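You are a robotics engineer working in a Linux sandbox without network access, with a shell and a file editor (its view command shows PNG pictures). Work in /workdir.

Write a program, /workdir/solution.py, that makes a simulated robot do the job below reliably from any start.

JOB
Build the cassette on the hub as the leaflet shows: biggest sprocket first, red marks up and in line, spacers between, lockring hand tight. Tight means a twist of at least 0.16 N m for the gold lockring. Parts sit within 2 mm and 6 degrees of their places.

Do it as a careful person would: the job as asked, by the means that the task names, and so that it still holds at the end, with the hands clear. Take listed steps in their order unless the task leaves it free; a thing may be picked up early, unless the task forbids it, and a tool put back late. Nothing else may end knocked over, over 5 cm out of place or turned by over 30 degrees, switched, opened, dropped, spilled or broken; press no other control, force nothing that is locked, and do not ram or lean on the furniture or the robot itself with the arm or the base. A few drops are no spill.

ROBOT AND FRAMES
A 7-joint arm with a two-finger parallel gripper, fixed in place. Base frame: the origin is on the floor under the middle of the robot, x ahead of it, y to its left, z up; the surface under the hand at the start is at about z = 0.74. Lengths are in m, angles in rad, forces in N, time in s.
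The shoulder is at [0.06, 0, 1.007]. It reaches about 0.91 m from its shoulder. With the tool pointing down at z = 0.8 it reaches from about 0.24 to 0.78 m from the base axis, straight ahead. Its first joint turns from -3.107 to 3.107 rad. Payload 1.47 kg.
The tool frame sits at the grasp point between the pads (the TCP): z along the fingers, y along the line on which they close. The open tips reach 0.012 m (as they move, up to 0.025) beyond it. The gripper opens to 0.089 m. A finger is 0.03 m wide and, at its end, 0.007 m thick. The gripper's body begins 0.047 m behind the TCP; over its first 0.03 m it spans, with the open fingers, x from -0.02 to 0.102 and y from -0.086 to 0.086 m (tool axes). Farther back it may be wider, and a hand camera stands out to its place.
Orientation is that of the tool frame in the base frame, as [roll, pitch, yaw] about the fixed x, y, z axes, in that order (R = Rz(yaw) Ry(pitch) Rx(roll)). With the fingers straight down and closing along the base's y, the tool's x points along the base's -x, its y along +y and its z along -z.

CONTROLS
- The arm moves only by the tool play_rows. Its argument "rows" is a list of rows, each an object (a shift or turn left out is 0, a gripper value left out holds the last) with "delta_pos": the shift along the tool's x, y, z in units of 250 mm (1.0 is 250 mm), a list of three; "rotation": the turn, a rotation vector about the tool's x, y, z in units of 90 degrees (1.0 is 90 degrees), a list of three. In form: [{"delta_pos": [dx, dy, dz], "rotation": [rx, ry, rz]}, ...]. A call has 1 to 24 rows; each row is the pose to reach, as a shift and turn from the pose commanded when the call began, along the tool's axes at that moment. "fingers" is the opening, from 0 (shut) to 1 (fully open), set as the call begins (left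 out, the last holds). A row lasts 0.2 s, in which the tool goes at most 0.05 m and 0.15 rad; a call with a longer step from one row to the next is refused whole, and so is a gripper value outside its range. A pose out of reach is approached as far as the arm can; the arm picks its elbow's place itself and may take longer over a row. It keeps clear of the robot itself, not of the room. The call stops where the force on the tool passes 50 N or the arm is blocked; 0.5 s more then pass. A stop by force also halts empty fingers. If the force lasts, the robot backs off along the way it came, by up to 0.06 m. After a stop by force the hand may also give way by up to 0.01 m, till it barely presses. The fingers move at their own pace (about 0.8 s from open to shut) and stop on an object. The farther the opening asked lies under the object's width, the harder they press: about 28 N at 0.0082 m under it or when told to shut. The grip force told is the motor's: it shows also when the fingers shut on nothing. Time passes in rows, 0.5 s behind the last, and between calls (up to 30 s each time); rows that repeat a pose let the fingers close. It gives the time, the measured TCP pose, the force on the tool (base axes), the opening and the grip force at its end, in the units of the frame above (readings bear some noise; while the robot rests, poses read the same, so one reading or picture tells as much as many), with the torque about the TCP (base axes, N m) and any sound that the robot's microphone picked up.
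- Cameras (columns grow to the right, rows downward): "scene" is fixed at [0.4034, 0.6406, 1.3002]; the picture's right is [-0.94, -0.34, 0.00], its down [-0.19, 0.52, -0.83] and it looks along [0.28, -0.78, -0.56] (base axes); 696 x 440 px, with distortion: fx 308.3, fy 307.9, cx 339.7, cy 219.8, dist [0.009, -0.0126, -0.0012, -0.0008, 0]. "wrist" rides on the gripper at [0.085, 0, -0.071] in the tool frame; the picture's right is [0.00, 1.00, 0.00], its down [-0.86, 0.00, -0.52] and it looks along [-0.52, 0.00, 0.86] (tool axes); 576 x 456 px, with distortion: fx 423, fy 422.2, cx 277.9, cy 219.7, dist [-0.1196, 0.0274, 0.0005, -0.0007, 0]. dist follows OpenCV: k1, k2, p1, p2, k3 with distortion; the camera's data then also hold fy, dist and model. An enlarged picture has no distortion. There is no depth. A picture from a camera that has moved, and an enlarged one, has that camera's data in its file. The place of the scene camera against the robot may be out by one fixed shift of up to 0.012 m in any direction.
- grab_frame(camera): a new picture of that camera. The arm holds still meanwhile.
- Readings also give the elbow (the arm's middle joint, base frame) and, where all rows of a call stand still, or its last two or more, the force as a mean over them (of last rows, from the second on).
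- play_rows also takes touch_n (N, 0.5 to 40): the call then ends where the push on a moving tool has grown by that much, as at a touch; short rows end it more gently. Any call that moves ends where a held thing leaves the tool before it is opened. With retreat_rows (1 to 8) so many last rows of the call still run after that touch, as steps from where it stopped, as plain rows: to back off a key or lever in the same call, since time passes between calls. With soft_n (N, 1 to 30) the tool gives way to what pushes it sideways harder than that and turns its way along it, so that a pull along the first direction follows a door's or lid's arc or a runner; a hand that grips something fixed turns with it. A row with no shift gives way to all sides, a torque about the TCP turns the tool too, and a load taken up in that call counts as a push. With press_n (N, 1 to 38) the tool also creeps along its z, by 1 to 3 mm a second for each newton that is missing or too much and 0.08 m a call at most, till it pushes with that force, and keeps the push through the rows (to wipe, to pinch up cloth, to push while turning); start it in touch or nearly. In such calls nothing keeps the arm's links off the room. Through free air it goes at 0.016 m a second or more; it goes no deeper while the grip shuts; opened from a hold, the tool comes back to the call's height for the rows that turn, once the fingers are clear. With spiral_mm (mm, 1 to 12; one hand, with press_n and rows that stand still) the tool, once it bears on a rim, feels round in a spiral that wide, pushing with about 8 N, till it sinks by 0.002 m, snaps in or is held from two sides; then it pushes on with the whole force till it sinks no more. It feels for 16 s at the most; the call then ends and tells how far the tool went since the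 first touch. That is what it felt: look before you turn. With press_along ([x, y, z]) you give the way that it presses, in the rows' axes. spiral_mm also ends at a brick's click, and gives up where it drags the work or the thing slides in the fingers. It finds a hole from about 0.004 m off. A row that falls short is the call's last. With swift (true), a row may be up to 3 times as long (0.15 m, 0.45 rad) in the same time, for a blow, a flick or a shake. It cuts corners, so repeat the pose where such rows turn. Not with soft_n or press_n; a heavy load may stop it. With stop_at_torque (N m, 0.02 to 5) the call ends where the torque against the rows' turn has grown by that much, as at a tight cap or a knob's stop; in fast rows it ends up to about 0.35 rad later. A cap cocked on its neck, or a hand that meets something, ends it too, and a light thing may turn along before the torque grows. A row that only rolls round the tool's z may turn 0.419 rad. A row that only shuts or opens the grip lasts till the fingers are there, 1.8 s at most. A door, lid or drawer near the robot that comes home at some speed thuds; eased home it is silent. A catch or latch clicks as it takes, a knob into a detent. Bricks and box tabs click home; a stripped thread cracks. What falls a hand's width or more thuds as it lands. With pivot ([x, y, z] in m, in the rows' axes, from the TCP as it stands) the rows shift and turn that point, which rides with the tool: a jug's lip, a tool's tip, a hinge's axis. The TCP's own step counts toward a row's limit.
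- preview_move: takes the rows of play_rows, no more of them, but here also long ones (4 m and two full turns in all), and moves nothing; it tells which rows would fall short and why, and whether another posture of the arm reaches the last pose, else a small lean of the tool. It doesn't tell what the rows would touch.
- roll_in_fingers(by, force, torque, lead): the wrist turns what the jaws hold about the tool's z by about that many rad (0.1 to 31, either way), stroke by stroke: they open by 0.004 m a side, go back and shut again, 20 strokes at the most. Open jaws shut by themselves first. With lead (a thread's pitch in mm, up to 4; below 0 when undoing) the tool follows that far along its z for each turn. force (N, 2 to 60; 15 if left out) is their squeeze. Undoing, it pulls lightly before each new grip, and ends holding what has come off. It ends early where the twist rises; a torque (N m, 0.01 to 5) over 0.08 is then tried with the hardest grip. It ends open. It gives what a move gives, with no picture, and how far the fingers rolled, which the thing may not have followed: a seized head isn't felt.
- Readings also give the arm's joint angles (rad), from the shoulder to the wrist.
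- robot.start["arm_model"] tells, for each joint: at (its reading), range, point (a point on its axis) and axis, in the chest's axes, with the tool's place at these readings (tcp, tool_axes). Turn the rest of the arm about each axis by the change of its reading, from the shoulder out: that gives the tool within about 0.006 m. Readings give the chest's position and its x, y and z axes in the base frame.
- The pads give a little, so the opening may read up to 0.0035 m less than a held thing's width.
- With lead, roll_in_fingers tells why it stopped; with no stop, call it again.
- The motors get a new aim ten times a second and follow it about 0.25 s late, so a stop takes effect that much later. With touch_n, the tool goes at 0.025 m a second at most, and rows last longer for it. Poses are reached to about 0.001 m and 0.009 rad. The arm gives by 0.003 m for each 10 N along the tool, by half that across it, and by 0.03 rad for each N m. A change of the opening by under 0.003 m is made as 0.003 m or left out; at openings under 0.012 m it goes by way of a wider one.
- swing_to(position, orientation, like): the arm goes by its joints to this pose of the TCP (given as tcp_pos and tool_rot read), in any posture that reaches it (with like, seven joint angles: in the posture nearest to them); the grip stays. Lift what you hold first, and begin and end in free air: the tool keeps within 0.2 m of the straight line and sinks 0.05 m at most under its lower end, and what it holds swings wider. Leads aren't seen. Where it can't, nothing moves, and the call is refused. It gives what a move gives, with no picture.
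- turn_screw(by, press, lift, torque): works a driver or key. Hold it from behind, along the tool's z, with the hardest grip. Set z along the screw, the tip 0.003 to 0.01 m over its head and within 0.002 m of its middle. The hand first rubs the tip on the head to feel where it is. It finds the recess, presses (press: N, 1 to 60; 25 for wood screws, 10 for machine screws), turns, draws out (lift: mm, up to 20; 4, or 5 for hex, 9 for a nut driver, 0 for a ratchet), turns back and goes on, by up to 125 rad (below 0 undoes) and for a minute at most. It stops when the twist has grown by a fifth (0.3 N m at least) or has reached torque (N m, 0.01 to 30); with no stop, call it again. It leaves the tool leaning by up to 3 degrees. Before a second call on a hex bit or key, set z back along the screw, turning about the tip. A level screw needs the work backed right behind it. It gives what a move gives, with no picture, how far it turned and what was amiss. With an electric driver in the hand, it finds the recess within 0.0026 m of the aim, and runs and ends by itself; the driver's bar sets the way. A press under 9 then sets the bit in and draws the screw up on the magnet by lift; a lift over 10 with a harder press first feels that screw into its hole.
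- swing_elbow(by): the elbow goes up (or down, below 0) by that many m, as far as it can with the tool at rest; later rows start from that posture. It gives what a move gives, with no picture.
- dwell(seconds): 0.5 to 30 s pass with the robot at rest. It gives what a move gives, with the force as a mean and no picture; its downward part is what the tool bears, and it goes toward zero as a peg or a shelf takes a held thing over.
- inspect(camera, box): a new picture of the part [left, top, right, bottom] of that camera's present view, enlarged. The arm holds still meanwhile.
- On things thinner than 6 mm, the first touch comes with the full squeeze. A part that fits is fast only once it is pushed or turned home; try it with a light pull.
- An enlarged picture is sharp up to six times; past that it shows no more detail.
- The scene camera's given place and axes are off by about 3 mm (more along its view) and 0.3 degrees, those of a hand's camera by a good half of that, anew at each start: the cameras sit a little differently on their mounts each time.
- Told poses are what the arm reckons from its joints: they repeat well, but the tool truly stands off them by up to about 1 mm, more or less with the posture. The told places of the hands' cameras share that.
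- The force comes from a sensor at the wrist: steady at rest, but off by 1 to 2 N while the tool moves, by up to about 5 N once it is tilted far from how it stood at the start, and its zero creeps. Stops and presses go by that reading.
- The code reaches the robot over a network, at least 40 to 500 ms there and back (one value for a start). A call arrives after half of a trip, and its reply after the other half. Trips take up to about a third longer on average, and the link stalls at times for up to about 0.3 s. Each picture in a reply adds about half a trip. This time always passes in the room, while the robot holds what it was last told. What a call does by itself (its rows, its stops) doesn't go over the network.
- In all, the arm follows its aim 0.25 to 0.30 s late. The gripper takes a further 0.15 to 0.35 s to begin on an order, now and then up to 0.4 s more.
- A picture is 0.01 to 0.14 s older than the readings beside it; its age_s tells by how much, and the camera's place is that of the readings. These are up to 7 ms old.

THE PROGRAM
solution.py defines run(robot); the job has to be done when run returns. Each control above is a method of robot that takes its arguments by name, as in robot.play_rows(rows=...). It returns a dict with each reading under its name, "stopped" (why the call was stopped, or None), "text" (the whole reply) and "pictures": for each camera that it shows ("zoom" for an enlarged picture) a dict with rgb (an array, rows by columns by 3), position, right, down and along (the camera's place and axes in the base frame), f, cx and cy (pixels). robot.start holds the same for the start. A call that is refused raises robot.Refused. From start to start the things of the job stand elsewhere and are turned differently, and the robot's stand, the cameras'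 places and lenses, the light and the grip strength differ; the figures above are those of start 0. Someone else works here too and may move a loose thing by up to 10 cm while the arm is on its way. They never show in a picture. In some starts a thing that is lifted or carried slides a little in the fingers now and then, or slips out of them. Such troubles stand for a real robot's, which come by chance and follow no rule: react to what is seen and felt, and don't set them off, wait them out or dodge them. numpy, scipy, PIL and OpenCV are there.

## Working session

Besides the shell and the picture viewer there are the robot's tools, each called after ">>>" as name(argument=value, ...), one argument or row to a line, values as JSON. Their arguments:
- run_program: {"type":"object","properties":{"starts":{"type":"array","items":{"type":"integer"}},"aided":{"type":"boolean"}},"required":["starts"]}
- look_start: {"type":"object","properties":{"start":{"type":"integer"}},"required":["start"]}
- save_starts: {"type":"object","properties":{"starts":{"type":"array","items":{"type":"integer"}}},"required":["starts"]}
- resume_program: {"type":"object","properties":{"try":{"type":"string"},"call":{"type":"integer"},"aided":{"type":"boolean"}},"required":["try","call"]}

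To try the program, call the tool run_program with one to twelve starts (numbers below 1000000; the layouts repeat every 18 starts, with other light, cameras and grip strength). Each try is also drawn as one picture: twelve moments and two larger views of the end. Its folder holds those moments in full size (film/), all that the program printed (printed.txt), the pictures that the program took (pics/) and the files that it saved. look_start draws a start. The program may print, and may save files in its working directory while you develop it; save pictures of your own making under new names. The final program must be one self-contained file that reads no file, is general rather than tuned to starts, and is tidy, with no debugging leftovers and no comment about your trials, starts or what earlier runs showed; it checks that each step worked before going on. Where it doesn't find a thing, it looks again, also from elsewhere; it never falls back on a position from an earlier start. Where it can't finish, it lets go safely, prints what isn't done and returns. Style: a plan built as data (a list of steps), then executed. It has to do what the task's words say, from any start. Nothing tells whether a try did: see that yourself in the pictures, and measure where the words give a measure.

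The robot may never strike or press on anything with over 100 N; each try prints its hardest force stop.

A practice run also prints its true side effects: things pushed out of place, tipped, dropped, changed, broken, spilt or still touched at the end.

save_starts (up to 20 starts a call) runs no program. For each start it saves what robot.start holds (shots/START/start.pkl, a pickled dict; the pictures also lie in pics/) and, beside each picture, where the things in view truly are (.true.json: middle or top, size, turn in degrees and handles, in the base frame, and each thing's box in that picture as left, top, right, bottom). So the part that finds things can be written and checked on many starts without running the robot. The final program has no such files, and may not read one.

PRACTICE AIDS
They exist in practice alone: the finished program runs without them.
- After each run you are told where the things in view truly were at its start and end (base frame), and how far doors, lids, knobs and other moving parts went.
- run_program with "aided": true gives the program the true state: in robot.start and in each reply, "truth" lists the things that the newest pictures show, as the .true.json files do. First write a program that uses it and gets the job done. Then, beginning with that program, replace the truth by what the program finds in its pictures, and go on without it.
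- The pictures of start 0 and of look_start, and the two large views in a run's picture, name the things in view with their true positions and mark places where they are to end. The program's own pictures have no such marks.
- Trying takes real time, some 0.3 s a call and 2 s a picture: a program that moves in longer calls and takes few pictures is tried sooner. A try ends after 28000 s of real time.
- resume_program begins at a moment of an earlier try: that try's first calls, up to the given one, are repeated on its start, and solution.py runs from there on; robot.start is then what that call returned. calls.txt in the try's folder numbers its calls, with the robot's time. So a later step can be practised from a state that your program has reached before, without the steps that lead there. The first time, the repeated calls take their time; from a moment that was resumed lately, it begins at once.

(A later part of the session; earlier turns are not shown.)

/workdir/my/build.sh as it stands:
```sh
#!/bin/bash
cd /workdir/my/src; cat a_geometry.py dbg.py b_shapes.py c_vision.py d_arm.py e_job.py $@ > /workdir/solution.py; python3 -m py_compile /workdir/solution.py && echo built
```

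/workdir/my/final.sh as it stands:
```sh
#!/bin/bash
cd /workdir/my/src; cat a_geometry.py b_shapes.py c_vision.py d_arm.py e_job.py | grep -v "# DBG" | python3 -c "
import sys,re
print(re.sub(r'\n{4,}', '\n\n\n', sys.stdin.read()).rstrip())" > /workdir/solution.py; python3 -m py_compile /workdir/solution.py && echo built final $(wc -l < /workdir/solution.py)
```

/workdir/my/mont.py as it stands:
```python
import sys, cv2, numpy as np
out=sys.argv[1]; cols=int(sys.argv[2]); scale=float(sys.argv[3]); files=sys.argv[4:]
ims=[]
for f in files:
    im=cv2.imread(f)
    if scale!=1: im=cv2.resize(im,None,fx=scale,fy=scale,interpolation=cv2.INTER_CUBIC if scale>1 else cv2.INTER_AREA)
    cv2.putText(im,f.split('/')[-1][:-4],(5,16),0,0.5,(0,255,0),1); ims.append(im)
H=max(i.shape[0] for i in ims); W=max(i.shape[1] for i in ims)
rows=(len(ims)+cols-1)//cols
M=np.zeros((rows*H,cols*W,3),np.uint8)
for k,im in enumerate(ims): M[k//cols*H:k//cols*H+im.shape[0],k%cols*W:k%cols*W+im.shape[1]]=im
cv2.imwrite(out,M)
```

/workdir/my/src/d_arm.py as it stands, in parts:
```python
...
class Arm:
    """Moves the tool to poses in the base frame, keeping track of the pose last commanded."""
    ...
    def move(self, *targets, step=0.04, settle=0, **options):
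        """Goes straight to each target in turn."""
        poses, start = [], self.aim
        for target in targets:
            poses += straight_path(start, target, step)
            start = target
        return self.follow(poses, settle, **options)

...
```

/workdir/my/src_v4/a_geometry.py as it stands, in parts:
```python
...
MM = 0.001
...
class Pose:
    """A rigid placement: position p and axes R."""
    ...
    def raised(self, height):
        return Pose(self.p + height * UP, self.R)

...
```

```bash
cd /workdir/my; rm -rf src_v5; cp -r src src_v5; cp /workdir/solution.py /tmp/dbg_v5.py; ./final.sh; cp /workdir/solution.py final_v5.py; grep -n -i -B8 -A8 "50 N\|force on the tool\|passed" /workdir/runs/052_start2030/log.txt | cut -c1-260 | head -60; grep -n "not arrived" /workdir/runs/052_start2030/log.txt | cut -c1-250
```

```text
built final 1496
44-   hub [772.19 291.89 859.99] yaw -134.7 tilt [-0.01 -0.02] share 0.96 moved [0.13 0.51 0.1 ]
45-   locate 21-tooth sprocket [701.97 278.3  888.26] yaw -134.7 tilt [0.06 0.  ] share 0.88 True shift [-0.32  0.08  0.37] level 0.00
46-   note: ['mean force: [0.4, -0.12, -0.61]']
47-  over t 56.0 p [775.4 292.8 889.3] err [ 0.43  0.23 -0.04 -0.93  1.7   0.11] F [0.3, 0.0, -0.5] T [-0.01, 0.04, 0.02] w 0.0868 g 23.8 q [0.52 0.49]
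48-   locate 21-tooth sprocket [772.46 292.31 877.04] yaw -134.7 tilt [ 0.04 -0.07] share 0.84 True shift [-0.02 -0.02 -0.01] level 0.00
49-   drift [ 0.23 -0.25 -0.02] side [ 0.05 -0.28  0.  ] share 0.78
50-  hover t 58.1 p [775.3 292.7 877.1] err [ 0.25  0.39 -0.25 -0.02  1.5  -0.07] F [0.3, 0.3, -0.3] T [-0.04, 0.05, 0.0] w 0.0868 g 24.0 q [0.52 0.5 ]
51-  off axis [0.23 0.39 4.56]
52:   note: ["stopped in row 9: the force on the tool changed by as much as was asked; the commanded pose now lies on the row's line, as far along as the tool got"]
53-  insert -6.0 goal -33.4 seat -33.4 t 60.5 p [775.2 292.  866.5] err [ 0.15 -0.31  0.    0.51  3.65  0.31] F [-0.7, -0.1, -0.6] T [-0.01, 0.01, 0.01] w 0.0868 g 23.8 q [0.51 0.5 ]
54-   wiggle (5, 0.0004, 0.026)
55-  insert -34.2 goal -33.4 seat -33.4 t 64.0 p [775.2 292.  838.4] err [ 0.15 -0.31  1.47  3.14 -5.01 -3.31] F [-2.9, -1.4, 4.9] T [-0.08, 0.05, 0.04] w 0.0868 g 24.5 q [0.48 0.53]
56-   note: ['mean force: [0.07, -0.39, 0.38]']
57-   note: ['mean force: [0.32, -0.02, 0.18]']
58-   hub [772.4  291.92 859.95] yaw -134.6 tilt [-0.01 -0.  ] share 0.78 moved [ 0.21  0.03 -0.04]
59-  seat: -0.61 over, share 0.74 [ 0.19  0.2  -3.01]
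60-===== put on spacer 1
--
107-   hub [772.06 291.61 860.03] yaw -134.7 tilt [-0.01 -0.02] share 0.95 moved [-0.08 -0.12  0.15]
108-   locate 19-tooth sprocket [704.96 271.9  888.75] yaw -134.3 tilt [ 0.07 -0.25] share 0.89 True shift [-0.36  0.18  0.51] level 0.00
109-   note: ['mean force: [-0.13, 0.13, -0.5]']
110-  over t 118.9 p [773.6 291.6 892. ] err [ 0.03 -0.03  0.27  0.34 -2.52 -2.37] F [-0.1, 0.0, -0.4] T [0.0, -0.01, 0.01] w 0.0788 g 23.3 q [0.54 0.38]
111-   locate 19-tooth sprocket [772.56 291.25 877.08] yaw -134.8 tilt [-0.14 -0.14] share 0.87 True shift [ 0.   -0.03 -0.02] level 0.00
112-   drift [ 0.59 -0.06 -0.02] side [ 0.07 -0.22  0.  ] share 0.76
113-  hover t 121.3 p [773.7 291.8 880. ] err [ 0.24 -0.13  0.24  1.14 -2.46 -2.4 ] F [0.2, -0.3, -0.4] T [0.03, 0.03, 0.03] w 0.0788 g 23.6 q [0.53 0.39]
114-  off axis [ 0.28 -0.11  5.04]
115:   note: ["stopped in row 9: the force on the tool changed by as much as was asked; the commanded pose now lies on the row's line, as far along as the tool got"]
116-  insert -6.0 goal -27.2 seat -29.2 t 123.7 p [773.6 292.  869. ] err [ 0.14  0.07  0.    0.56 -0.55 -2.4 ] F [-0.4, -0.5, -0.5] T [0.01, 0.06, 0.02] w 0.0788 g 24.0 q [0.52 0.39]
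117-   wiggle (5, 0.0004, 0.026)
118-  insert -27.8 goal -27.2 seat -29.2 t 127.1 p [773.6 292.  847.2] err [ 0.14  0.07  1.29 -0.02  1.36 -6.4 ] F [-2.8, -1.3, 4.3] T [0.0, 0.14, -0.01] w 0.0788 g 23.6 q [0.5 0.4]
119-   note: ['mean force: [0.12, 0.18, 0.32]']
120-   note: ['mean force: [0.42, -0.05, 0.23]']
121-   hub [772.47 291.59 860.05] yaw -134.6 tilt [-0.01 -0.01] share 0.78 moved [ 0.4  -0.02  0.02]
122-  seat: -0.45 over, share 0.72 [-0.2   0.09 -4.44]
123-===== put on spacer 2
--
230-   hub [772.11 291.45 859.82] yaw -134.7 tilt [-0.01 -0.03] share 0.96 moved [ 0.22 -0.06 -0.01]
231-   locate 16-tooth sprocket [705.12 263.24 887.4 ] yaw -134.7 tilt [-0.12 -0.24] share 0.93 True shift [-0.21 -0.09  0.1 ] level 0.00
232-   note: ['mean force: [0.41, -0.28, -0.1]']
233-  over t 246.8 p [775.6 292.6 895.6] err [ 0.49  0.06  0.11  3.31 -1.17 -1.88] F [0.2, -0.2, -0.1] T [0.03, 0.03, 0.03] w 0.0668 g 24.0 q [0.54 0.23]
234-   locate 16-tooth sprocket [773.04 291.53 876.53] yaw -134.8 tilt [-0.02 -0.29] share 0.91 True shift [-0.02 -0.03 -0.08] level 0.00
235-   drift [ 0.65  0.16 -0.02] side [ 0.04 -0.09  0.  ] share 0.80
236-  hover t 251.4 p [775.6 292.9 883.6] err [ 0.54  0.18  0.02  4.16  0.22 -2.38] F [0.1, -0.5, -0.7] T [0.08, -0.01, 0.03] w 0.0668 g 23.9 q [0.54 0.23]
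237-  off axis [0.53 0.26 4.82]
238:   note: ["stopped in row 8: the force on the tool changed by as much as was asked; the commanded pose now lies on the row's line, as far along as the tool got"]
239-  insert -5.8 goal -20.0 seat -20.9 t 253.7 p [775.7 292.7 873. ] err [ 0.64 -0.02  0.    4.16  0.22 -2.38] F [-1.0, -0.3, -0.2] T [0.01, -0.03, 0.01] w 0.0668 g 24.1 q [0.53 0.24]
240-   wiggle (5, 0.0004, 0.026)
241-  insert -20.7 goal -20.0 seat -20.9 t 257.2 p [775.1 292.9 858.1] err [ 0.04  0.18  1.47  1.68 -6.25  0.68] F [-2.4, -1.0, 4.9] T [-0.04, 0.02, 0.01] w 0.0668 g 24.4 q [0.51 0.24]
242-   note: ['mean force: [-0.37, -0.39, 1.21]']
243-   note: ['mean force: [0.0, 0.13, -0.2]']
244-   hub [772.66 291.56 860.01] yaw -134.7 tilt [-0.01 -0.  ] share 0.79 moved [0.55 0.11 0.19]
245-  seat: -0.30 over, share 0.72 [-0.15  0.28  1.54]
246-===== put on spacer 4
--
293-   hub [772.1  291.7  859.66] yaw -134.7 tilt [-0.01 -0.02] share 0.96 moved [ 0.12  0.04 -0.17]
294-   locate 15-tooth sprocket [702.39 264.31 887.73] yaw -134.8 tilt [ 0.05 -0.02] share 0.92 True shift [ 0.06 -0.39  0.22] level 0.00
295-   note: ['mean force: [0.01, -0.3, -0.37]']
296-  over t 310.5 p [777.  293.8 894.5] err [-0.76  0.16 -0.74 -0.24  1.67 -1.04] F [0.1, -0.5, -0.4] T [0.09, -0.01, 0.04] w 0.0628 g 23.8 q [0.51 0.24]
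297-   locate 15-tooth sprocket [771.9  291.6  875.83] yaw -134.7 tilt [-0.01  0.01] share 0.90 True shift [-0.01  0.01  0.01] level 0.00
298-   drift [ 0.74 -0.21 -0.01] side [ 0.17 -0.43  0.  ] share 0.82
521:   not arrived [ 0.7  -1.   -4.1   1.44  4.78  1.11] None
852:   not arrived [  0.39  -0.13   0.09   4.77  -4.21 674.07] stopped in row 8: the torque grew by the amount asked; the commanded pose is now the measured one
```

```bash
cd /workdir/my; awk '/===== put on the 21/,/===== put on spacer 1/' /workdir/runs/052_start2020/log.txt | cut -c1-200 | head -70; echo; awk '/===== put on the lockring/,/===== screw/' /workdir/runs/052_start2032/log.txt | cut -c1-200 | head -50
```

```text
===== put on the 21-tooth sprocket
   note: ['mean force: [-0.06, -0.17, 0.03]']
  grip: cost 0.2 wrists -36 -94 lean 0 gap 24.8 hublean 0 slant 0.0
   note: ['mean force: [0.2, 0.03, -0.29]']
  above t 29.1 p [255.5 422.4 813. ] err [-0.28 -0.22 -0.61  2.84  1.14  2.2 ] F [0.0, -0.3, 0.2] T [0.03, 0.01, 0.0] w 0.0888 g 0.1 q [ 1.   -0.25]
   locate 21-tooth sprocket [256.25 423.75 777.4 ] yaw -157.3 tilt [-0.14 -0.04] share 0.98 True shift [0.48 1.14 0.9 ] level 0.00
  grip: cost 0.5 wrists -35 -94 lean 0 gap 24.1 hublean -0 slant 0.1
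   note: ['mean force: [0.08, -0.21, 0.27]']
  down -0.3 t 34.2 p [256.5 423.3 786.1] err [ 0.25 -0.45 -0.3   4.04  0.1  -1.33] F [-0.1, -0.1, 0.2] T [0.0, -0.01, 0.0] w 0.0888 g 0.1 q [ 0.92 -0.18]
   note: ['mean force: [-0.18, -0.35, 0.77]']
  grip t 35.7 p [256.4 423.3 786.5] err [ 0.15 -0.45  0.1   3.67  2.25 -1.32] F [-0.3, -0.4, 1.2] T [0.01, 0.03, 0.0] w 0.0868 g 28.1 q [ 0.92 -0.18]
   note: ['mean force: [-0.06, -0.38, -0.31]']
  weight 1.00 of 0.88
  awkward? strain 0.0 lean 0 roll -0 overhang 4.5
   note: ['mean force: [-0.02, -0.23, -0.5]']
  sight t 43.1 p [695.6 279.3 895.9] err [-0.14  0.19 -0.25  3.54 -3.31  0.25] F [-0.1, -0.6, -0.4] T [0.07, -0.01, 0.0] w 0.0868 g 28.1 q [ 0.77 -1.5 ]
   hub [666.32 326.95 859.19] yaw -135.0 tilt [0. 0.] share 0.87 moved [ 0.24  0.42 -0.06]
   locate 21-tooth sprocket [695.78 279.27 889.71] yaw -135.2 tilt [-2.87 -3.07] share 0.79 True shift [ 0.38 -0.52  2.44] level 0.00
TROUBLE the 21-tooth sprocket has turned in the fingers
  awkward? strain 32.1 lean -1 roll -4 overhang 10.0
  put back: cost 0.0 lean -1
   note: ['mean force: [0.03, -0.37, -0.27]']
   locate 21-tooth sprocket [256.87 423.33 807.6 ] yaw 169.8 tilt [0.15 0.18] share 0.89 True shift [ 0.02 -0.04  0.04] level 0.00
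   note: ["stopped in row 8: the force on the tool changed by as much as was asked; the commanded pose now lies on the row's line, as far along as the tool got"]
  back 0.0 t 59.6 p [257.2 424.4 784. ] err [ 0.44  0.51  0.   -1.2   2.98 -1.85] F [-0.1, -0.6, 0.4] T [0.07, 0.01, 0.01] w 0.0868 g 27.9 q [0.88 0.28]
   note: ['mean force: [0.02, -0.55, 0.38]']
   note: ['mean force: [0.05, -0.33, 0.32]']
   note: ['mean force: [0.04, -0.22, 0.34]']
TROUBLE the 21-tooth sprocket has to be gripped afresh
   note: ['mean force: [0.05, -0.33, 0.5]']
   note: ['mean force: [0.07, -0.31, 0.47]']
   note: ['mean force: [0.06, -0.35, 0.49]']
   note: ['mean force: [0.07, -0.31, 0.48]']
  grip: cost 0.4 wrists -2 -94 lean 0 gap 21.6 hublean 0 slant 0.0
   note: ['mean force: [0.25, -0.07, -0.11]']
  above t 75.8 p [255.6 423.5 814.3] err [ 0.   -0.25 -0.21  0.76 -0.76  1.14] F [-0.2, -0.1, 0.3] T [0.0, -0.03, 0.01] w 0.0888 g 0.0 q [0.97 0.32]
   locate 21-tooth sprocket [257.04 424.35 777.62] yaw 169.9 tilt [-0.07 -0.01] share 0.94 True shift [0.79 0.6  0.22] level 0.00
  grip: cost 0.5 wrists -2 -94 lean 0 gap 21.8 hublean -0 slant 0.0
   note: ['mean force: [0.15, -0.2, 0.17]']
  down -0.1 t 81.1 p [257.6 424.5 786.6] err [ 0.56  0.15 -0.08  0.76 -0.76  2.79] F [-0.1, -0.2, 0.3] T [0.04, -0.01, 0.02] w 0.0888 g 0.1 q [0.89 0.37]
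   note: ['mean force: [-0.41, -0.08, 0.97]']
  grip t 82.8 p [257.5 424.6 787.2] err [ 0.46  0.25  0.52  0.76 -0.76  2.79] F [-1.0, 0.0, 1.7] T [0.07, 0.07, 0.0] w 0.0868 g 27.9 q [0.89 0.37]
   note: ['mean force: [0.15, -0.23, -0.43]']
  weight 0.60 of 0.88
  awkward? strain 0.0 lean 0 roll -0 overhang 3.9
   note: ['mean force: [0.17, -0.22, -0.22]']
  sight t 92.0 p [696.4 280.4 897.1] err [ 0.45  0.    0.53  0.38 -1.32 -1.49] F [0.0, -0.3, 0.0] T [0.05, 0.01, 0.01] w 0.0868 g 28.3 q [ 0.8  -1.49]
   hub [666.21 326.81 858.99] yaw -135.0 tilt [-0.  0.] share 0.88 moved [-0.11 -0.14 -0.2 ]
   locate 21-tooth sprocket [697.55 278.29 888.44] yaw -136.0 tilt [-3.34 -1.17] share 0.79 True shift [ 1.27 -1.29  1.06] level 0.00
TROUBLE the 21-tooth sprocket has turned in the fingers
  awkward? strain 28.2 lean 1 roll -3 overhang 7.7
  put back: cost 0.0 lean 1
   note: ['mean force: [0.01, -0.01, -0.27]']
   locate 21-tooth sprocket [257.1  423.43 807.31] yaw 165.0 tilt [0.12 0.23] share 0.90 True shift [-0.01 -0.06  0.02] level 0.00
   note: ["stopped in row 8: the force on the tool changed by as much as was asked; the commanded pose now lies on the row's line, as far along as the tool got"]
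  back 0.2 t 108.8 p [257.9 426.5 786.3] err [-0.48  0.45  0.   -3.22  2.48  1.37] F [-0.4, -0.3, 0.4] T [-0.01, 0.03, 0.01] w 0.0868 g 28.1 q [0.89 0.36]
   note: ['mean force: [-1.54, -0.31, 0.58]']
   note: ['mean force: [-0.69, -0.23, 0.42]']
   note: ['mean force: [0.2, -0.16, 0.27]']
   note: ['mean force: [0.18, -0.18, 0.3]']
TROUBLE the 21-tooth sprocket has to be gripped afresh
   note: ['mean force: [0.25, -0.31, 0.28]']
   note: ['mean force: [0.22, -0.28, 0.29]']
   note: ['mean force: [0.23, -0.27, 0.29]']
   note: ['mean force: [0.19, -0.27, 0.28]']
  grip: cost 0.4 wrists 3 -94 lean 0 gap 19.6 hublean 0 slant 0.0
   note: ['mean force: [0.35, 0.09, -0.09]']
  above t 124.9 p [257.5 423.6 814. ] err [ 0.46  0.    0.   -1.91  2.81 -0.6 ] F [0.1, -0.3, 0.3] T [0.04, 0.02, 0.0] w 0.0888 g 0.1 q [0.97 0.41]
   locate 21-tooth sprocket [257.26 424.24 777.52] yaw 164.5 tilt [-0.07  0.03] share 0.94 True shift [ 0.21 -0.11 -0.1 ] level 0.00
  grip: cost 0.6 wrists 3 -94 lean 0 gap 19.2 hublean -0 slant 0.1

===== put on the lockring
   note: ['mean force: [0.03, 0.01, -0.86]']
  grip: cost 1.4 wrists 11 -87 lean 0 gap 10.0 hublean 0 slant 0.0
   note: ['mean force: [0.47, 0.42, -1.04]']
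  above t 625.1 p [675.4 118.4 821.6] err [ 0.35 -0.2  -0.25  3.59 -0.    0.  ] F [0.0, 0.3, -0.6] T [-0.02, -0.02, 0.01] w 0.0509 g 0.1 q [0.01 0.19]
   locate lockring [674.8  119.78 762.72] yaw 0.0 tilt [-0.38  0.  ] share 0.82 True shift [-0.25  1.18  3.22] level 0.00
  grip: cost 1.3 wrists 11 -87 lean 0 gap 10.3 hublean -0 slant 0.0
   note: ['mean force: [0.4, 0.16, -0.58]']
  down -0.8 t 630.5 p [675.4 119.7 779.3] err [ 0.6  -0.08 -0.77  3.59 -0.    0.  ] F [0.4, 0.4, -1.0] T [-0.04, 0.05, 0.02] w 0.0509 g 0.0 q [0.01 0.19]
   note: ['mean force: [0.55, 0.26, -0.83]']
  grip t 631.9 p [675.5 119.7 779.5] err [ 0.7  -0.08 -0.57  3.59 -0.    0.  ] F [0.6, 0.3, -0.7] T [-0.03, 0.06, 0.02] w 0.028 g 0.2 q [0.01 0.19]
  LOST t 631.9 p [675.5 119.7 779.5] err [ 0.7  -0.08 -0.57  3.59 -0.    0.  ] F [0.6, 0.3, -0.7] T [-0.03, 0.06, 0.02] w 0.028 g 0.2 q [0.01 0.19]
TROUBLE the lockring isn't in the hand
   note: ['mean force: [-0.51, -0.14, -0.59]']
   note: ['mean force: [0.14, -0.13, -1.01]']
  looking at [627.99 162.15 771.  ] 644.2
   locate lockring [643.47 117.36 764.91] yaw 0.5 tilt [-8.62  6.02] share 0.54 True shift [-31.33  -2.42  16.91] level 0.85
   note: ['mean force: [-1.37, -0.6, 0.33]']
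  grip: cost 17.5 wrists 101 -87 lean 0 gap 4.9 hublean -6 slant 2.9
   note: ['mean force: [0.29, -0.13, -0.64]']
   note: ['mean force: [0.01, 0.13, -0.5]']
  above t 676.9 p [643.8 117.3 818.9] err [ 0.33 -0.06 -0.01  0.   -1.59  1.8 ] F [0.2, 0.1, -0.3] T [0.01, 0.0, 0.0] w 0.0509 g 0.0 q [0.3  1.91]
   locate lockring [644.2  116.48 762.49] yaw 0.4 tilt [-7.63  5.22] share 0.35 True shift [ 0.73 -0.88 -2.42] level 0.00
  grip: cost 17.5 wrists 101 -87 lean 0 gap 4.9 hublean -6 slant 2.9
   note: ['mean force: [0.36, -0.03, -0.35]']
   note: ["stopped in row 8: the force on the tool changed by as much as was asked; the commanded pose now lies on the row's line, as far along as the tool got"]
  down 6.4 t 682.0 p [643.9 117.5 785.7] err [ 0.43  0.14  0.   -0.    0.59  1.8 ] F [0.1, 0.2, 0.2] T [-0.04, -0.01, 0.01] w 0.0509 g 0.0 q [0.28 1.92]
   note: ['mean force: [0.5, 0.17, 1.79]']
  grip t 684.0 p [643.8 117.5 787. ] err [ 0.33  0.14  1.3  -0.   -5.59 -0.2 ] F [1.4, 0.3, 2.0] T [-0.02, -0.02, 0.0] w 0.0355 g 0.5 q [0.28 1.92]
  LOST t 684.0 p [643.8 117.5 787. ] err [ 0.33  0.14  1.3  -0.   -5.59 -0.2 ] F [1.4, 0.3, 2.0] T [-0.02, -0.02, 0.0] w 0.0355 g 0.5 q [0.28 1.92]
TROUBLE the lockring isn't in the hand
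   note: ['mean force: [-0.17, -0.12, -0.25]']
   note: ['mean force: [0.24, -0.17, -0.35]']
  looking at [631.05  72.6  771.  ] 696.5
   locate lockring [644.39 117.63 759.29] yaw 0.0 tilt [ 0.13 -0.41] share 0.59 True shift [ 0.92  0.27 11.29] level 0.00
   note: ['mean force: [-1.29, -0.2, 0.25]']
  grip: cost 20.2 wrists 101 -87 lean 0 gap 5.4 hublean 0 slant 0.0
   note: ['mean force: [0.01, 0.25, -0.51]']
   note: ['mean force: [-0.23, 0.07, -0.89]']
  above t 710.6 p [644.5 117.5 822.1] err [ 0.11 -0.13  0.3   2.    0.59 -0.2 ] F [-0.2, 0.1, -0.8] T [0.0, -0.07, 0.01] w 0.0509 g 0.0 q [-0.02  1.76]
   locate lockring [644.44 116.54 762.71] yaw -0.0 tilt [ 0.76 -0.08] share 0.67 True shift [ 0.06 -1.09  3.42] level 0.00
  grip: cost 19.3 wrists 101 -87 lean 0 gap 5.8 hublean 0 slant 0.3
   note: ['mean force: [-0.14, 0.09, -0.61]']
  down -0.7 t 716.0 p [644.5 116.2 779.1] err [ 0.06 -0.34 -0.7   2.    0.59  1.8 ] F [-0.4, -0.2, -0.2] T [0.04, -0.08, 0.01] w 0.0509 g 0.0 q [-0.02  1.75]
   note: ['mean force: [-0.24, -0.05, -0.29]']
  grip t 717.4 p [644.6 116.1 780.2] err [ 0.16 -0.44  0.4   2.    0.59 -0.2 ] F [-0.3, -0.1, -0.2] T [0.03, -0.04, 0.0] w 0.0387 g 27.6 q [-0.02  1.75]
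   note: ['mean force: [0.37, 0.1, -0.94]']
  weight 0.30 of 0.40
  awkward? strain 0.0 lean -0 roll -1 overhang 7.1
   note: ['mean force: [-0.12, -0.01, -0.49]']
```

```bash
cd /workdir/my; awk '/===== put on the 21/,/===== put on spacer 1/' /workdir/runs/052_start2020/log.txt | grep -v "mean force" | cut -c1-200 | sed -n 42,90p; echo; awk '/===== put on the 21/,/===== put on spacer 1/' /workdir/runs/052_start2028/log.txt | grep -v "note: ..mean force" | cut -c1-200 | head -30; echo;  awk '/===== put on the 21/,/===== put on spacer 1/' /workdir/runs/051_start2020/log.txt | grep -v "note: ..mean force" | cut -c1-200 | head -14
```

```text
  down 0.8 t 130.3 p [257.5 424.2 787.4] err [ 0.24 -0.04  0.83 -1.88  2.83 -1.53] F [-0.1, -0.3, 0.3] T [0.03, -0.01, 0.0] w 0.0888 g 0.1 q [0.89 0.47]
  grip t 131.8 p [257.3 424.3 787.8] err [ 0.04  0.06  1.23 -1.88  2.83 -1.53] F [-0.2, -0.4, 1.4] T [0.01, 0.05, 0.02] w 0.0868 g 28.1 q [0.9  0.46]
  SLIPPED t 133.6 p [257.8 424.3 799.4] err [0. 0. 0. 0. 0. 0.] F [0.0, -0.2, 0.4] T [0.02, 0.0, 0.0] w 0.0748 g 0.0 q [0.93 0.44]
TROUBLE it slipped out of the fingers
  looking at [255.78 422.62 776.5 ] 146.1
   locate 21-tooth sprocket [257.63 423.64 777.63] yaw 164.0 tilt [-0.6  -0.05] share 0.83 True shift [-0.13 -0.6  29.63] level 0.00
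  grip: cost 1.5 wrists 64 -34 lean 0 gap 23.0 hublean -1 slant 0.0
   unwinding [-0.625, -0.45, 1.642, 2.117, 0.52, 1.052, 0.73]
  above t 167.9 p [257.3 423.8 814.7] err [-0.33  0.16 -0.01  0.44 -1.99 -1.23] F [0.1, -0.3, 0.3] T [0.05, 0.0, 0.0] w 0.0888 g 0.1 q [0.06 1.13]
   locate 21-tooth sprocket [257.15 423.18 777.58] yaw 163.9 tilt [-0.19  0.01] share 0.89 True shift [-0.48 -0.46 -0.05] level 0.00
  grip: cost 0.9 wrists 64 -34 lean 0 gap 23.1 hublean -0 slant 0.0
  down -0.3 t 173.2 p [257.3 423.2 786.4] err [ 0.15  0.02 -0.28  0.44 -1.99 -0.72] F [0.2, -0.2, 0.2] T [0.03, 0.03, 0.02] w 0.0888 g 0.1 q [0.06 1.14]
  grip t 174.9 p [257.3 423.2 786.9] err [ 0.15  0.02  0.22  1.63 -1.97 -0.71] F [0.0, -0.7, 1.0] T [0.07, 0.0, 0.02] w 0.0868 g 28.0 q [0.06 1.14]
  weight 0.60 of 0.88
  awkward? strain 0.0 lean -0 roll -0 overhang 4.2
  sight t 184.1 p [640.1 277.4 895.7] err [ 0.09 -0.19 -0.42  4.69  1.85 -2.03] F [0.0, -0.3, -0.4] T [0.03, 0.02, 0.01] w 0.0868 g 27.8 q [-0.08 -0.67]
   hub [666.42 326.72 859.09] yaw -135.0 tilt [-0.01  0.  ] share 0.90 moved [ 0.21 -0.09  0.1 ]
   locate 21-tooth sprocket [639.92 276.86 886.6 ] yaw -135.7 tilt [-0.29  0.28] share 0.88 True shift [-0.29 -0.6  -0.01] level 0.00
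  over t 187.9 p [667.3 327.6 885.3] err [ 0.48  0.18  0.08 -2.3  -2.83 -3.41] F [0.2, -0.4, -0.4] T [0.05, 0.03, 0.01] w 0.0868 g 27.8 q [-0.06 -0.62]
   locate 21-tooth sprocket [666.9  326.9  876.08] yaw -135.3 tilt [-0.21  0.13] share 0.85 True shift [ 0.02 -0.01 -0.02] level 0.00
   drift [-0.21  0.13 -0.  ] side [-0.22  0.11  0.  ] share 0.42
  hover t 191.1 p [666.6 327.9 873.4] err [ 0.01  0.35  0.16 -0.73 -3.31 -3.58] F [0.2, -0.4, -0.6] T [0.05, 0.03, 0.01] w 0.0868 g 27.7 q [-0.06 -0.62]
  off axis [0.04 0.34 4.96]
   note: ["stopped in row 8: the force on the tool changed by as much as was asked; the commanded pose now lies on the row's line, as far along as the tool got"]
  insert -5.3 goal -33.4 seat -33.4 t 193.5 p [666.4 327.6 863.1] err [-0.19  0.05  0.   -2.5  -2.39 -3.57] F [-0.2, -0.7, -0.7] T [0.02, 0.08, 0.01] w 0.0864 g 28.0 q [-0.06 -0.62]
   wiggle (5, 0.0004, 0.026)
  insert -33.5 goal -33.4 seat -33.4 t 197.2 p [666.5 327.6 834.9] err [-0.09  0.05  0.99  0.2  -1.53 -0.57] F [-1.7, -1.5, 3.3] T [0.04, 0.09, 0.02] w 0.0864 g 27.7 q [-0.05 -0.62]
   hub [666.2  326.78 859.15] yaw -134.9 tilt [-0. -0.] share 0.57 moved [-0.22  0.06  0.06]
  seat: -0.04 over, share 0.63 [-0.11  0.08 -0.67]
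===== put on spacer 1

===== put on the 21-tooth sprocket
  grip: cost 0.2 wrists -38 -91 lean 0 gap 30.7 hublean 0 slant 0.0
  above t 21.9 p [271.6 350.2 813.1] err [-0.09  0.   -0.51 -5.15  1.02  3.  ] F [0.0, -0.1, 0.0] T [0.0, 0.0, 0.0] w 0.0889 g 0.1 q [ 0.39 -0.62]
   locate 21-tooth sprocket [272.22 349.2  777.47] yaw -151.5 tilt [-0.09 -0.34] share 0.98 True shift [ 0.54 -0.99  0.97] level 0.00
  grip: cost 0.4 wrists -38 -91 lean 0 gap 31.1 hublean -0 slant 0.1
  down 0.0 t 26.0 p [271.7 348.7 786.5] err [-0.52 -0.5   0.03 -5.16  0.96  1.28] F [0.1, 0.2, 0.1] T [-0.04, 0.02, 0.0] w 0.0889 g 0.0 q [ 0.38 -0.58]
  grip t 27.2 p [272.6 349.3 787.2] err [ 0.38  0.1   0.73 -5.16  0.96  1.28] F [0.1, -0.2, 1.0] T [-0.02, 0.06, 0.0] w 0.0869 g 27.8 q [ 0.38 -0.59]
  weight 1.00 of 0.88
  awkward? strain 0.0 lean -1 roll -0 overhang 4.0
   note: ['stopped in row 4: the held thing left the tool; the commanded pose is now the measured one']
  SLIPPED t 30.7 p [291.4 343.  912.7] err [0. 0. 0. 0. 0. 0.] F [0.0, -0.1, 0.1] T [0.01, -0.01, -0.01] w 0.0748 g 0.2 q [ 0.38 -0.76]
TROUBLE it slipped out of the fingers
  looking at [271.69 350.2  776.5 ] 39.0
   locate 21-tooth sprocket [272.47 341.64 775.52] yaw -153.0 tilt [  0.38 -30.96] share 0.89 True shift [-18.57  -1.3   27.52] level 0.51
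  grip: cost 5.0 wrists 143 92 lean 0 gap 28.4 hublean 33 slant 2.0
  above t 66.0 p [272.7 341.9 811.4] err [ 0.23  0.26 -0.21  3.82  1.98  2.56] F [0.3, 0.3, -0.2] T [-0.02, 0.04, 0.01] w 0.0889 g 0.1 q [1.73 2.02]
   locate 21-tooth sprocket [272.18 341.15 774.89] yaw -152.9 tilt [  0.64 -30.77] share 0.95 True shift [-0.29 -0.49 -0.64] level 0.00
  grip: cost 4.6 wrists 142 92 lean 0 gap 28.0 hublean 32 slant 1.8
  down -0.1 t 70.2 p [271.9 341.3 782.1] err [-0.28  0.15 -0.07  3.82  1.98  1.17] F [0.2, 0.1, -0.2] T [0.0, 0.03, 0.0] w 0.0889 g 0.0 q [1.91 1.95]
  grip t 71.4 p [271.9 341.3 782.5] err [-0.28  0.15  0.33  4.02 -0.01  1.16] F [0.3, 0.2, 1.0] T [0.0, 0.0, 0.01] w 0.0869 g 28.2 q [1.91 1.95]
  weight 0.80 of 0.88
  awkward? strain 0.0 lean 32 roll 2 overhang 14.8
   unwinding [-2.253, -1.29, 2.192, 0.443, 0.349, 1.719, 1.712]
  sight t 84.7 p [642.  330.6 894.2] err [-0.35  0.    0.39 -0.45 -1.23  0.  ] F [-0.4, -0.2, -2.3] T [-0.09, -0.09, 0.03] w 0.0869 g 27.7 q [2.5  1.78]
   hub [665.56 256.56 858.8 ] yaw -134.9 tilt [ 0.04 -0.01] share 0.92 moved [-0.31  0.08 -0.87]
   locate 21-tooth sprocket [642.97 327.27 888.15] yaw -134.8 tilt [ 0.27 -0.4 ] share 0.88 True shift [-0.19 -0.3  -0.04] level 0.00
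  over t 87.9 p [664.2 261.2 882.7] err [-0.15  0.31  0.74 -2.41 -2.44 -0.84] F [-0.4, -0.1, -2.1] T [-0.09, -0.09, 0.03] w 0.0869 g 27.9 q [2.42 1.7 ]
   locate 21-tooth sprocket [665.33 256.84 876.17] yaw -134.9 tilt [-0.14  0.01] share 0.85 True shift [-0.03  0.03 -0.01] level 0.00
   drift [0.33 0.07 0.01] side [ 0.32  0.11 -0.  ] share 0.75
  hover t 90.2 p [664.7 261.3 870.2] err [-0.    0.34  0.23 -2.62 -3.78 -1.07] F [-0.5, 0.1, -2.3] T [-0.12, -0.1, 0.04] w 0.0869 g 28.5 q [2.42 1.7 ]

===== put on the 21-tooth sprocket
  grip: cost 0.2 wrists -35 -93 lean 0 gap 24.8 hublean 0 slant 0.0
  above t 32.2 p [254.8 422.8 813.1] err [-0.47 -0.28 -0.51  0.3  -1.56  2.2 ] F [0.1, -0.2, 0.4] T [0.02, 0.01, 0.0] w 0.0888 g 0.1 q [ 1.   -0.24]
   locate 21-tooth sprocket [256.3 423.7 777.4] yaw -157.3 tilt [-0.16  0.  ] share 0.97 True shift [1.03 0.62 0.9 ] level 0.00
  grip: cost 0.5 wrists -35 -93 lean 0 gap 24.2 hublean 0 slant 0.1
  down -0.3 t 37.5 p [256.  423.3 786.1] err [-0.3  -0.4  -0.29  0.1  -0.58  3.65] F [-0.1, -0.3, 0.4] T [0.05, 0.0, 0.01] w 0.0888 g 0.1 q [ 0.92 -0.18]
  grip t 39.0 p [256.  423.4 786.5] err [-0.3  -0.3   0.11  2.42 -2.21  3.65] F [-0.4, -0.4, 1.3] T [0.06, -0.02, 0.0] w 0.0868 g 28.1 q [ 0.92 -0.18]
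  weight 0.70 of 0.88
  awkward? strain 0.0 lean 0 roll -0 overhang 4.4
  sight t 46.4 p [695.4 278.4 897.1] err [ 0.01 -0.06  0.05 -0.36 -2.3   0.17] F [0.0, -0.3, -0.3] T [0.04, -0.01, 0.01] w 0.0868 g 28.1 q [ 0.77 -1.49]
   hub [666.31 326.96 859.18] yaw -135.0 tilt [-0.01 -0.  ] share 0.87 moved [ 0.21  0.88 -0.97]
   locate 21-tooth sprocket [695.33 278.69 887.92] yaw -135.5 tilt [-0.03  0.  ] share 0.83 True shift [-0.18 -0.24 -0.11] level 0.00
  over t 50.6 p [665.9 326.7 885.6] err [-0.43 -0.12  0.41  0.53  2.61 -0.49] F [-0.1, -0.2, -0.1] T [0.02, -0.01, 0.0] w 0.0868 g 27.3 q [ 0.77 -1.4 ]
   locate 21-tooth sprocket [666.58 326.68 876.11] yaw -135.0 tilt [ 0.1  -0.03] share 0.83 True shift [ 0.   -0.03  0.01] level 0.00
```

```bash
cd /workdir/my; grep "note:" /workdir/runs/052_start2030/log.txt | sed 's/[-0-9.]\+/N/g' | sort | uniq -c | cut -c1-250; sed -n 505,530p /workdir/runs/052_start2030/log.txt | cut -c1-200; echo; awk '/===== put on spacer 8/,/===== put on the 11/' /workdir/runs/052_start2030/log.txt | grep -v "note: ..mean force" | cut -c1-200 | head -30
```

```text
      5    note: ["stopped in row N: the force on the tool changed by as much as was asked; the commanded pose now lies on the row's line, as far along as the tool got"]
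     97    note: ['mean force: [N, N, N]', 'stops so far: N, the hardest at N N']
    143    note: ['mean force: [N, N, N]']
      1    note: ['stops so far: N, the hardest at N N', "stopped in row N: the force on the tool changed by as much as was asked; the commanded pose now lies on the row's line, as far along as the tool got"]
      1    note: ['stops so far: N, the hardest at N N', 'stopped in row N: the force on the tool passed its limit at N N (the readings are from after the stop); the commanded pose is now the measured one']
      1    note: ['stops so far: N, the hardest at N N', 'stopped in row N: the torque grew by the amount asked; the commanded pose is now the measured one']
     72    note: ['stops so far: N, the hardest at N N']
  awkward? strain 0.0 lean 22 roll 0 overhang 5.8
   note: ['mean force: [-0.1, -0.29, -0.09]']
  sight t 521.4 p [707.2 268.3 910.2] err [ 0.49  0.   -0.22  0.76  0.02  4.2 ] F [-0.1, -0.4, -0.1] T [0.07, -0.03, 0.02] w 0.0412 g 23.9 q [0.48 0.31]
   hub [772.24 291.69 859.93] yaw -134.7 tilt [-0.02 -0.02] share 0.97 moved [-0.08  0.19  0.  ]
   locate spacer [706.6  267.85 887.74] yaw 63.0 tilt [-1.63 -0.56] share 0.83 True shift [-0.29  0.17 -0.58] level 0.00
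   note: ['mean force: [-0.03, -0.16, -0.12]']
  over t 524.9 p [773.3 292.5 899.8] err [-0.43  0.34 -0.17  0.25 -3.26 -2.23] F [0.0, 0.0, -0.2] T [0.02, -0.03, 0.01] w 0.0412 g 24.3 q [0.43 0.23]
   locate spacer [772.08 291.82 877.05] yaw 62.8 tilt [0.16 0.06] share 0.90 True shift [ 0.01  0.01 -0.07] level 0.00
   drift [ 0.32 -0.18 -0.03] side [ 0.1  -0.26  0.  ] share 0.92
  hover t 527.3 p [774.  291.8 888.2] err [ 0.36 -0.16  0.15 -2.59  2.3  -2.23] F [-0.1, -0.2, 0.0] T [0.04, -0.03, 0.01] w 0.0412 g 23.9 q [0.43 0.23]
  off axis [ 0.3  -0.22  5.52]
   note: ['stops so far: 1, the hardest at 50 N', 'stopped in row 4: the force on the tool passed its limit at 50 N (the readings are from after the stop); the commanded pose is now the measured one']
  insert 5.0 goal 0.8 seat -1.9 t 528.9 p [773.9 292.6 887.7] err [0. 0. 0. 0. 0. 0.] F [-2.6, 0.8, 4.7] T [0.01, 0.05, -0.03] w 0.03 g 0.5 q [0.42 0.24]
  LOST t 528.9 p [773.9 292.6 887.7] err [0. 0. 0. 0. 0. 0.] F [-2.6, 0.8, 4.7] T [0.01, 0.05, -0.03] w 0.03 g 0.5 q [0.42 0.24]
TROUBLE the spacer isn't in the hand
   note: ['stops so far: 1, the hardest at 50 N']
   not arrived [ 0.7  -1.   -4.1   1.44  4.78  1.11] None
   note: ['mean force: [-0.23, -0.39, -0.01]', 'stops so far: 1, the hardest at 50 N']
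   hub [772.42 291.35 859.73] yaw -134.7 tilt [-0.02 -0.03] share 0.90 moved [ 0.18 -0.34 -0.2 ]
   rim blue 0.00
   locate spacer [772.65 291.21 858.12] yaw -134.7 tilt [-0.58  0.26] share 0.72 True shift [ 0.23 -0.14 -1.61] level 0.00
  lies at [ 0.23 -0.14 -1.61] seat -1.9
===== put on the 11-tooth sprocket
   note: ['mean force: [-0.14, -0.42, -0.07]', 'stops so far: 1, the hardest at 50 N']
  grip: cost 4.5 wrists 23 -7 lean 22 gap 25.9 hublean 22 slant 0.0
   note: ['mean force: [0.16, -0.18, -0.24]', 'stops so far: 1, the hardest at 50 N']

===== put on spacer 8
  grip: cost 4.3 wrists 47 2 lean 22 gap 9.3 hublean 22 slant 0.0
  above t 509.8 p [674.1  48.1 826.1] err [-0.14  0.    0.11  2.42  0.45  1.96] F [-0.3, -0.2, -0.1] T [0.03, -0.05, 0.02] w 0.0524 g 0.0 q [0.06 1.33]
   locate spacer [671.32  50.9  772.96] yaw 0.0 tilt [-0.2   0.06] share 0.81 True shift [-2.07  1.17  1.96] level 0.00
  grip: cost 4.3 wrists 48 2 lean 22 gap 9.9 hublean 22 slant 0.0
  down 0.7 t 514.3 p [672.   50.7 795.1] err [-0.18  0.59  0.68  2.42  0.45  1.96] F [-0.1, -0.2, 0.2] T [0.05, -0.02, 0.02] w 0.0524 g 0.1 q [0.07 1.4 ]
  grip t 515.8 p [672.   50.7 795.1] err [-0.18  0.59  0.68  2.42  0.45  1.96] F [0.1, 0.0, 0.3] T [0.03, 0.01, 0.01] w 0.0412 g 24.1 q [0.07 1.4 ]
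  weight -0.10 of 0.00
  awkward? strain 0.0 lean 22 roll 0 overhang 5.8
  sight t 521.4 p [707.2 268.3 910.2] err [ 0.49  0.   -0.22  0.76  0.02  4.2 ] F [-0.1, -0.4, -0.1] T [0.07, -0.03, 0.02] w 0.0412 g 23.9 q [0.48 0.31]
   hub [772.24 291.69 859.93] yaw -134.7 tilt [-0.02 -0.02] share 0.97 moved [-0.08  0.19  0.  ]
   locate spacer [706.6  267.85 887.74] yaw 63.0 tilt [-1.63 -0.56] share 0.83 True shift [-0.29  0.17 -0.58] level 0.00
  over t 524.9 p [773.3 292.5 899.8] err [-0.43  0.34 -0.17  0.25 -3.26 -2.23] F [0.0, 0.0, -0.2] T [0.02, -0.03, 0.01] w 0.0412 g 24.3 q [0.43 0.23]
   locate spacer [772.08 291.82 877.05] yaw 62.8 tilt [0.16 0.06] share 0.90 True shift [ 0.01  0.01 -0.07] level 0.00
   drift [ 0.32 -0.18 -0.03] side [ 0.1  -0.26  0.  ] share 0.92
  hover t 527.3 p [774.  291.8 888.2] err [ 0.36 -0.16  0.15 -2.59  2.3  -2.23] F [-0.1, -0.2, 0.0] T [0.04, -0.03, 0.01] w 0.0412 g 23.9 q [0.43 0.23]
  off axis [ 0.3  -0.22  5.52]
   note: ['stops so far: 1, the hardest at 50 N', 'stopped in row 4: the force on the tool passed its limit at 50 N (the readings are from after the stop); the commanded pose is now the measured one']
  insert 5.0 goal 0.8 seat -1.9 t 528.9 p [773.9 292.6 887.7] err [0. 0. 0. 0. 0. 0.] F [-2.6, 0.8, 4.7] T [0.01, 0.05, -0.03] w 0.03 g 0.5 q [0.42 0.24]
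  LOST t 528.9 p [773.9 292.6 887.7] err [0. 0. 0. 0. 0. 0.] F [-2.6, 0.8, 4.7] T [0.01, 0.05, -0.03] w 0.03 g 0.5 q [0.42 0.24]
TROUBLE the spacer isn't in the hand
   note: ['stops so far: 1, the hardest at 50 N']
   not arrived [ 0.7  -1.   -4.1   1.44  4.78  1.11] None
   hub [772.42 291.35 859.73] yaw -134.7 tilt [-0.02 -0.03] share 0.90 moved [ 0.18 -0.34 -0.2 ]
   rim blue 0.00
   locate spacer [772.65 291.21 858.12] yaw -134.7 tilt [-0.58  0.26] share 0.72 True shift [ 0.23 -0.14 -1.61] level 0.00
  lies at [ 0.23 -0.14 -1.61] seat -1.9
===== put on the 11-tooth sprocket
```

```bash
cd /workdir/my; awk '$2>520 && $2<536' /workdir/runs/052_start2030/calls.txt | cut -c1-200; ls /workdir/runs/052_start2030; grep -h -B3 -A3 "passed its limit" /workdir/runs/0[2-5]*/log.txt | grep -v "mean force" | cut -c1-190 | head -70; grep -c "passed its limit" /workdir/runs/0*/log.txt | grep -v ":0"
```

```text
311 521.4 s play_rows
312 521.6 s inspect
313 521.9 s inspect
314 524.9 s play_rows
315 525.1 s inspect
316 527.3 s play_rows
317 528.9 s play_rows
318 530.8 s play_rows
319 532.4 s play_rows
320 532.5 s inspect
321 534.5 s play_rows
calls.txt
film
film.png
log.txt
pics
printed.txt
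solution.py
   note: ["stopped in row 5: the force on the tool changed by as much as was asked; the commanded pose now lies on the row's line, as far along as the tool got"]
   note: ['stops so far: 1, the hardest at 50 N', 'stopped in row 3: the force on the tool passed its limit at 50 N (the readings are from after the stop); the commanded pose is now the meas
   not arrived [  0.84  -0.5  -24.45   4.22   0.84   3.55] stopped in row 3: the force on the tool passed its limit at 50 N (the readings are from after the stop); the commanded pose is now 
   locate spacer [151.31 482.4  770.16] yaw -58.3 tilt [-0.04 -0.31] share 0.00 True shift [-0.35 -0.3   0.14] level 0.34
   locate spacer [152.51 482.94 770.66] yaw -58.3 tilt [-0.39 -0.11] share 0.00 True shift [0.84 0.25 0.64] level 0.34
--
   drift [ 0.32 -0.18 -0.03] side [ 0.1  -0.26  0.  ] share 0.92
  hover t 527.3 p [774.  291.8 888.2] err [ 0.36 -0.16  0.15 -2.59  2.3  -2.23] F [-0.1, -0.2, 0.0] T [0.04, -0.03, 0.01] w 0.0412 g 23.9 q [0.43 0.23]
  off axis [ 0.3  -0.22  5.52]
   note: ['stops so far: 1, the hardest at 50 N', 'stopped in row 4: the force on the tool passed its limit at 50 N (the readings are from after the stop); the commanded pose is now the meas
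  insert 5.0 goal 0.8 seat -1.9 t 528.9 p [773.9 292.6 887.7] err [0. 0. 0. 0. 0. 0.] F [-2.6, 0.8, 4.7] T [0.01, 0.05, -0.03] w 0.03 g 0.5 q [0.42 0.24]
  LOST t 528.9 p [773.9 292.6 887.7] err [0. 0. 0. 0. 0. 0.] F [-2.6, 0.8, 4.7] T [0.01, 0.05, -0.03] w 0.03 g 0.5 q [0.42 0.24]
TROUBLE the spacer isn't in the hand
/workdir/runs/035_start10/log.txt:2
/workdir/runs/052_start2030/log.txt:1
```

```bash
cd /workdir/my; cat > src/x10.py <<'E'


def run(robot):
    arm = Arm(robot)
    arm.aim = Pose(arm.tool.p - np.array([0.36, -0.16, 0.15]) * MM, arm.tool.R)
    start = arm.aim
    for i in range(1, 9):
        arm.move(start.raised(-i * MM), settle=2, touch_n=5)
        print(i, arm.tool.p * 1000, arm.force, arm.torque, arm.opening, arm.squeeze, arm.reply['stopped'])
        if i in (3, 5, 6, 8):
            robot.inspect(camera="wrist", box=[170, 120, 390, 300])
E
./build.sh x10.py
```

```text
built
```

>>> resume_program(
  try="052_start2030",
  call=316,
)

```text
start 2030: the program ran to its end; ended at 538 s after 12 calls; force stops 0; side effects: cs spacer is still touched; cs cog is still touched; picture: runs/053_start2030/film.png
truly, at the start (base frame, m): twenty-one tooth sprocket middle [0.366, 0.376, 0.777], turned -66.0 degrees; blue spacer middle [0.578, 0.138, 0.771], turned -43.0 degrees; nineteen tooth sprocket middle [0.437, 0.287, 0.777], turned -64.0 degrees; blue spacer middle [0.625, 0.094, 0.771], turned -43.0 degrees; seventeen tooth sprocket middle [0.502, 0.209, 0.777], turned -27.0 degrees; blue spacer middle [0.672, 0.05, 0.771], turned -43.0 degrees; sixteen tooth sprocket middle [0.45, 0.451, 0.777], turned -78.0 degrees; blue spacer middle [0.621, 0.184, 0.771], turned -43.0 degrees; fifteen tooth sprocket middle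 [0.507, 0.368, 0.777], turned -42.0 degrees; blue spacer middle [0.668, 0.141, 0.771], turned -43.0 degrees; fourteen tooth sprocket middle [0.569, 0.287, 0.777], turned -33.0 degrees; blue spacer middle [0.715, 0.097, 0.771], turned -43.0 degrees; thirteen tooth sprocket middle [0.526, 0.506, 0.777], turned -71.0 degrees; blue spacer middle [0.665, 0.231, 0.771], turned -43.0 degrees; twelve tooth sprocket middle [0.583, 0.428, 0.777], turned -81.0 degrees; blue spacer middle [0.712, 0.188, 0.771], turned -43.0 degrees
truly, at the end (base frame, m): twenty-one tooth sprocket middle [0.772, 0.292, 0.825], turned -44.0 degrees; blue spacer middle [0.772, 0.291, 0.852], turned -71.0 degrees; nineteen tooth sprocket middle [0.772, 0.292, 0.829], turned -45.0 degrees; seventeen tooth sprocket middle [0.772, 0.291, 0.833], turned -45.0 degrees; blue spacer middle [0.773, 0.292, 0.859], turned 20.0 degrees; sixteen tooth sprocket middle [0.772, 0.292, 0.837], turned -44.0 degrees; fifteen tooth sprocket middle [0.772, 0.292, 0.842], turned -45.0 degrees; fourteen tooth sprocket middle [0.772, 0.291, 0.846], turned -44.0 degrees; thirteen tooth sprocket middle [0.772, 0.292, 0.85], turned -45.0 degrees; twelve tooth sprocket middle [0.772, 0.292, 0.854], turned -45.0 degrees; eleven tooth sprocket middle [0.638, 0.351, 0.777], turned -65.0 degrees; gold lockring middle [0.759, 0.144, 0.756], turned -43.0 degrees; spacer board middle [0.668, 0.141, 0.757], turned -43.0 degrees; white parts box lid flap middle [0.805, 0.089, 0.741], turned to 0.0 degrees (shut 90.0, open 0.0); leaflet middle [0.821, 0.555, 0.873], turned -49.0 degrees; white parts box right lid wing middle [0.937, 0.104, 0.741], turned to 0.0 degrees (shut 90.0, open 0.0)
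truly, parts that move: white parts box lid flap turns from 90 (shut) to 0 (open) degrees: 0 at the start, 0 to 0 on the way, 0 at the end; white parts box right lid wing turns from 90 (shut) to 0 (open) degrees: 0 at the start, 0 to 0 on the way, 0 at the end
1 [773.9 291.8 887.2] [ 0.1 -0.1  0. ] [0.03 0.01 0.01] 0.0412 24.2 None
2 [773.8 291.7 885.9] [-0.1 -0.2  0.2] [ 0.03 -0.01  0.01] 0.0412 23.5 None
3 [773.9 291.9 885.2] [ 0.  -0.5  0.2] [ 0.08 -0.01  0.03] 0.0412 23.8 None
4 [774.  291.9 883.9] [-0.1 -0.3  0.2] [ 0.05 -0.03  0.01] 0.0412 23.7 None
5 [774.  291.9 883.4] [ 0.3 -0.1  0.8] [0.03 0.01 0.01] 0.0412 24.0 None
6 [773.9 291.6 883.5] [0.3 0.  2.2] [0.03 0.01 0.01] 0.0412 23.4 None
7 [773.9 291.6 883.4] [ 0.  -0.1  3.6] [0.01 0.04 0.01] 0.0412 23.8 None
8 [774.  291.6 883.4] [-0.5 -0.3  4.7] [0.01 0.05 0.01] 0.0412 23.8 None
```

```bash
cd /workdir/my; cat > src/x10.py <<'E'


def run(robot):
    arm = Arm(robot)
    arm.aim = Pose(arm.tool.p - np.array([0.36, -0.16, 0.15]) * MM, arm.tool.R)
    start = arm.aim
    for i in range(12):
        arm.move(start.raised(-7.55 * MM), step=0.002, touch_n=5)
        print(i, arm.tool.p * 1000, arm.force, arm.torque, arm.opening, arm.squeeze, arm.reply['stopped'])
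        if arm.squeeze < 4:
            robot.inspect(camera="wrist", box=[170, 120, 390, 300]); break
        arm.move(start, step=0.002, settle=2)
E
./build.sh x10.py; python3 mont.py /tmp/m1.png 3 1 /workdir/runs/053_start2030/pics/*zoom.png
```

```text
built
```

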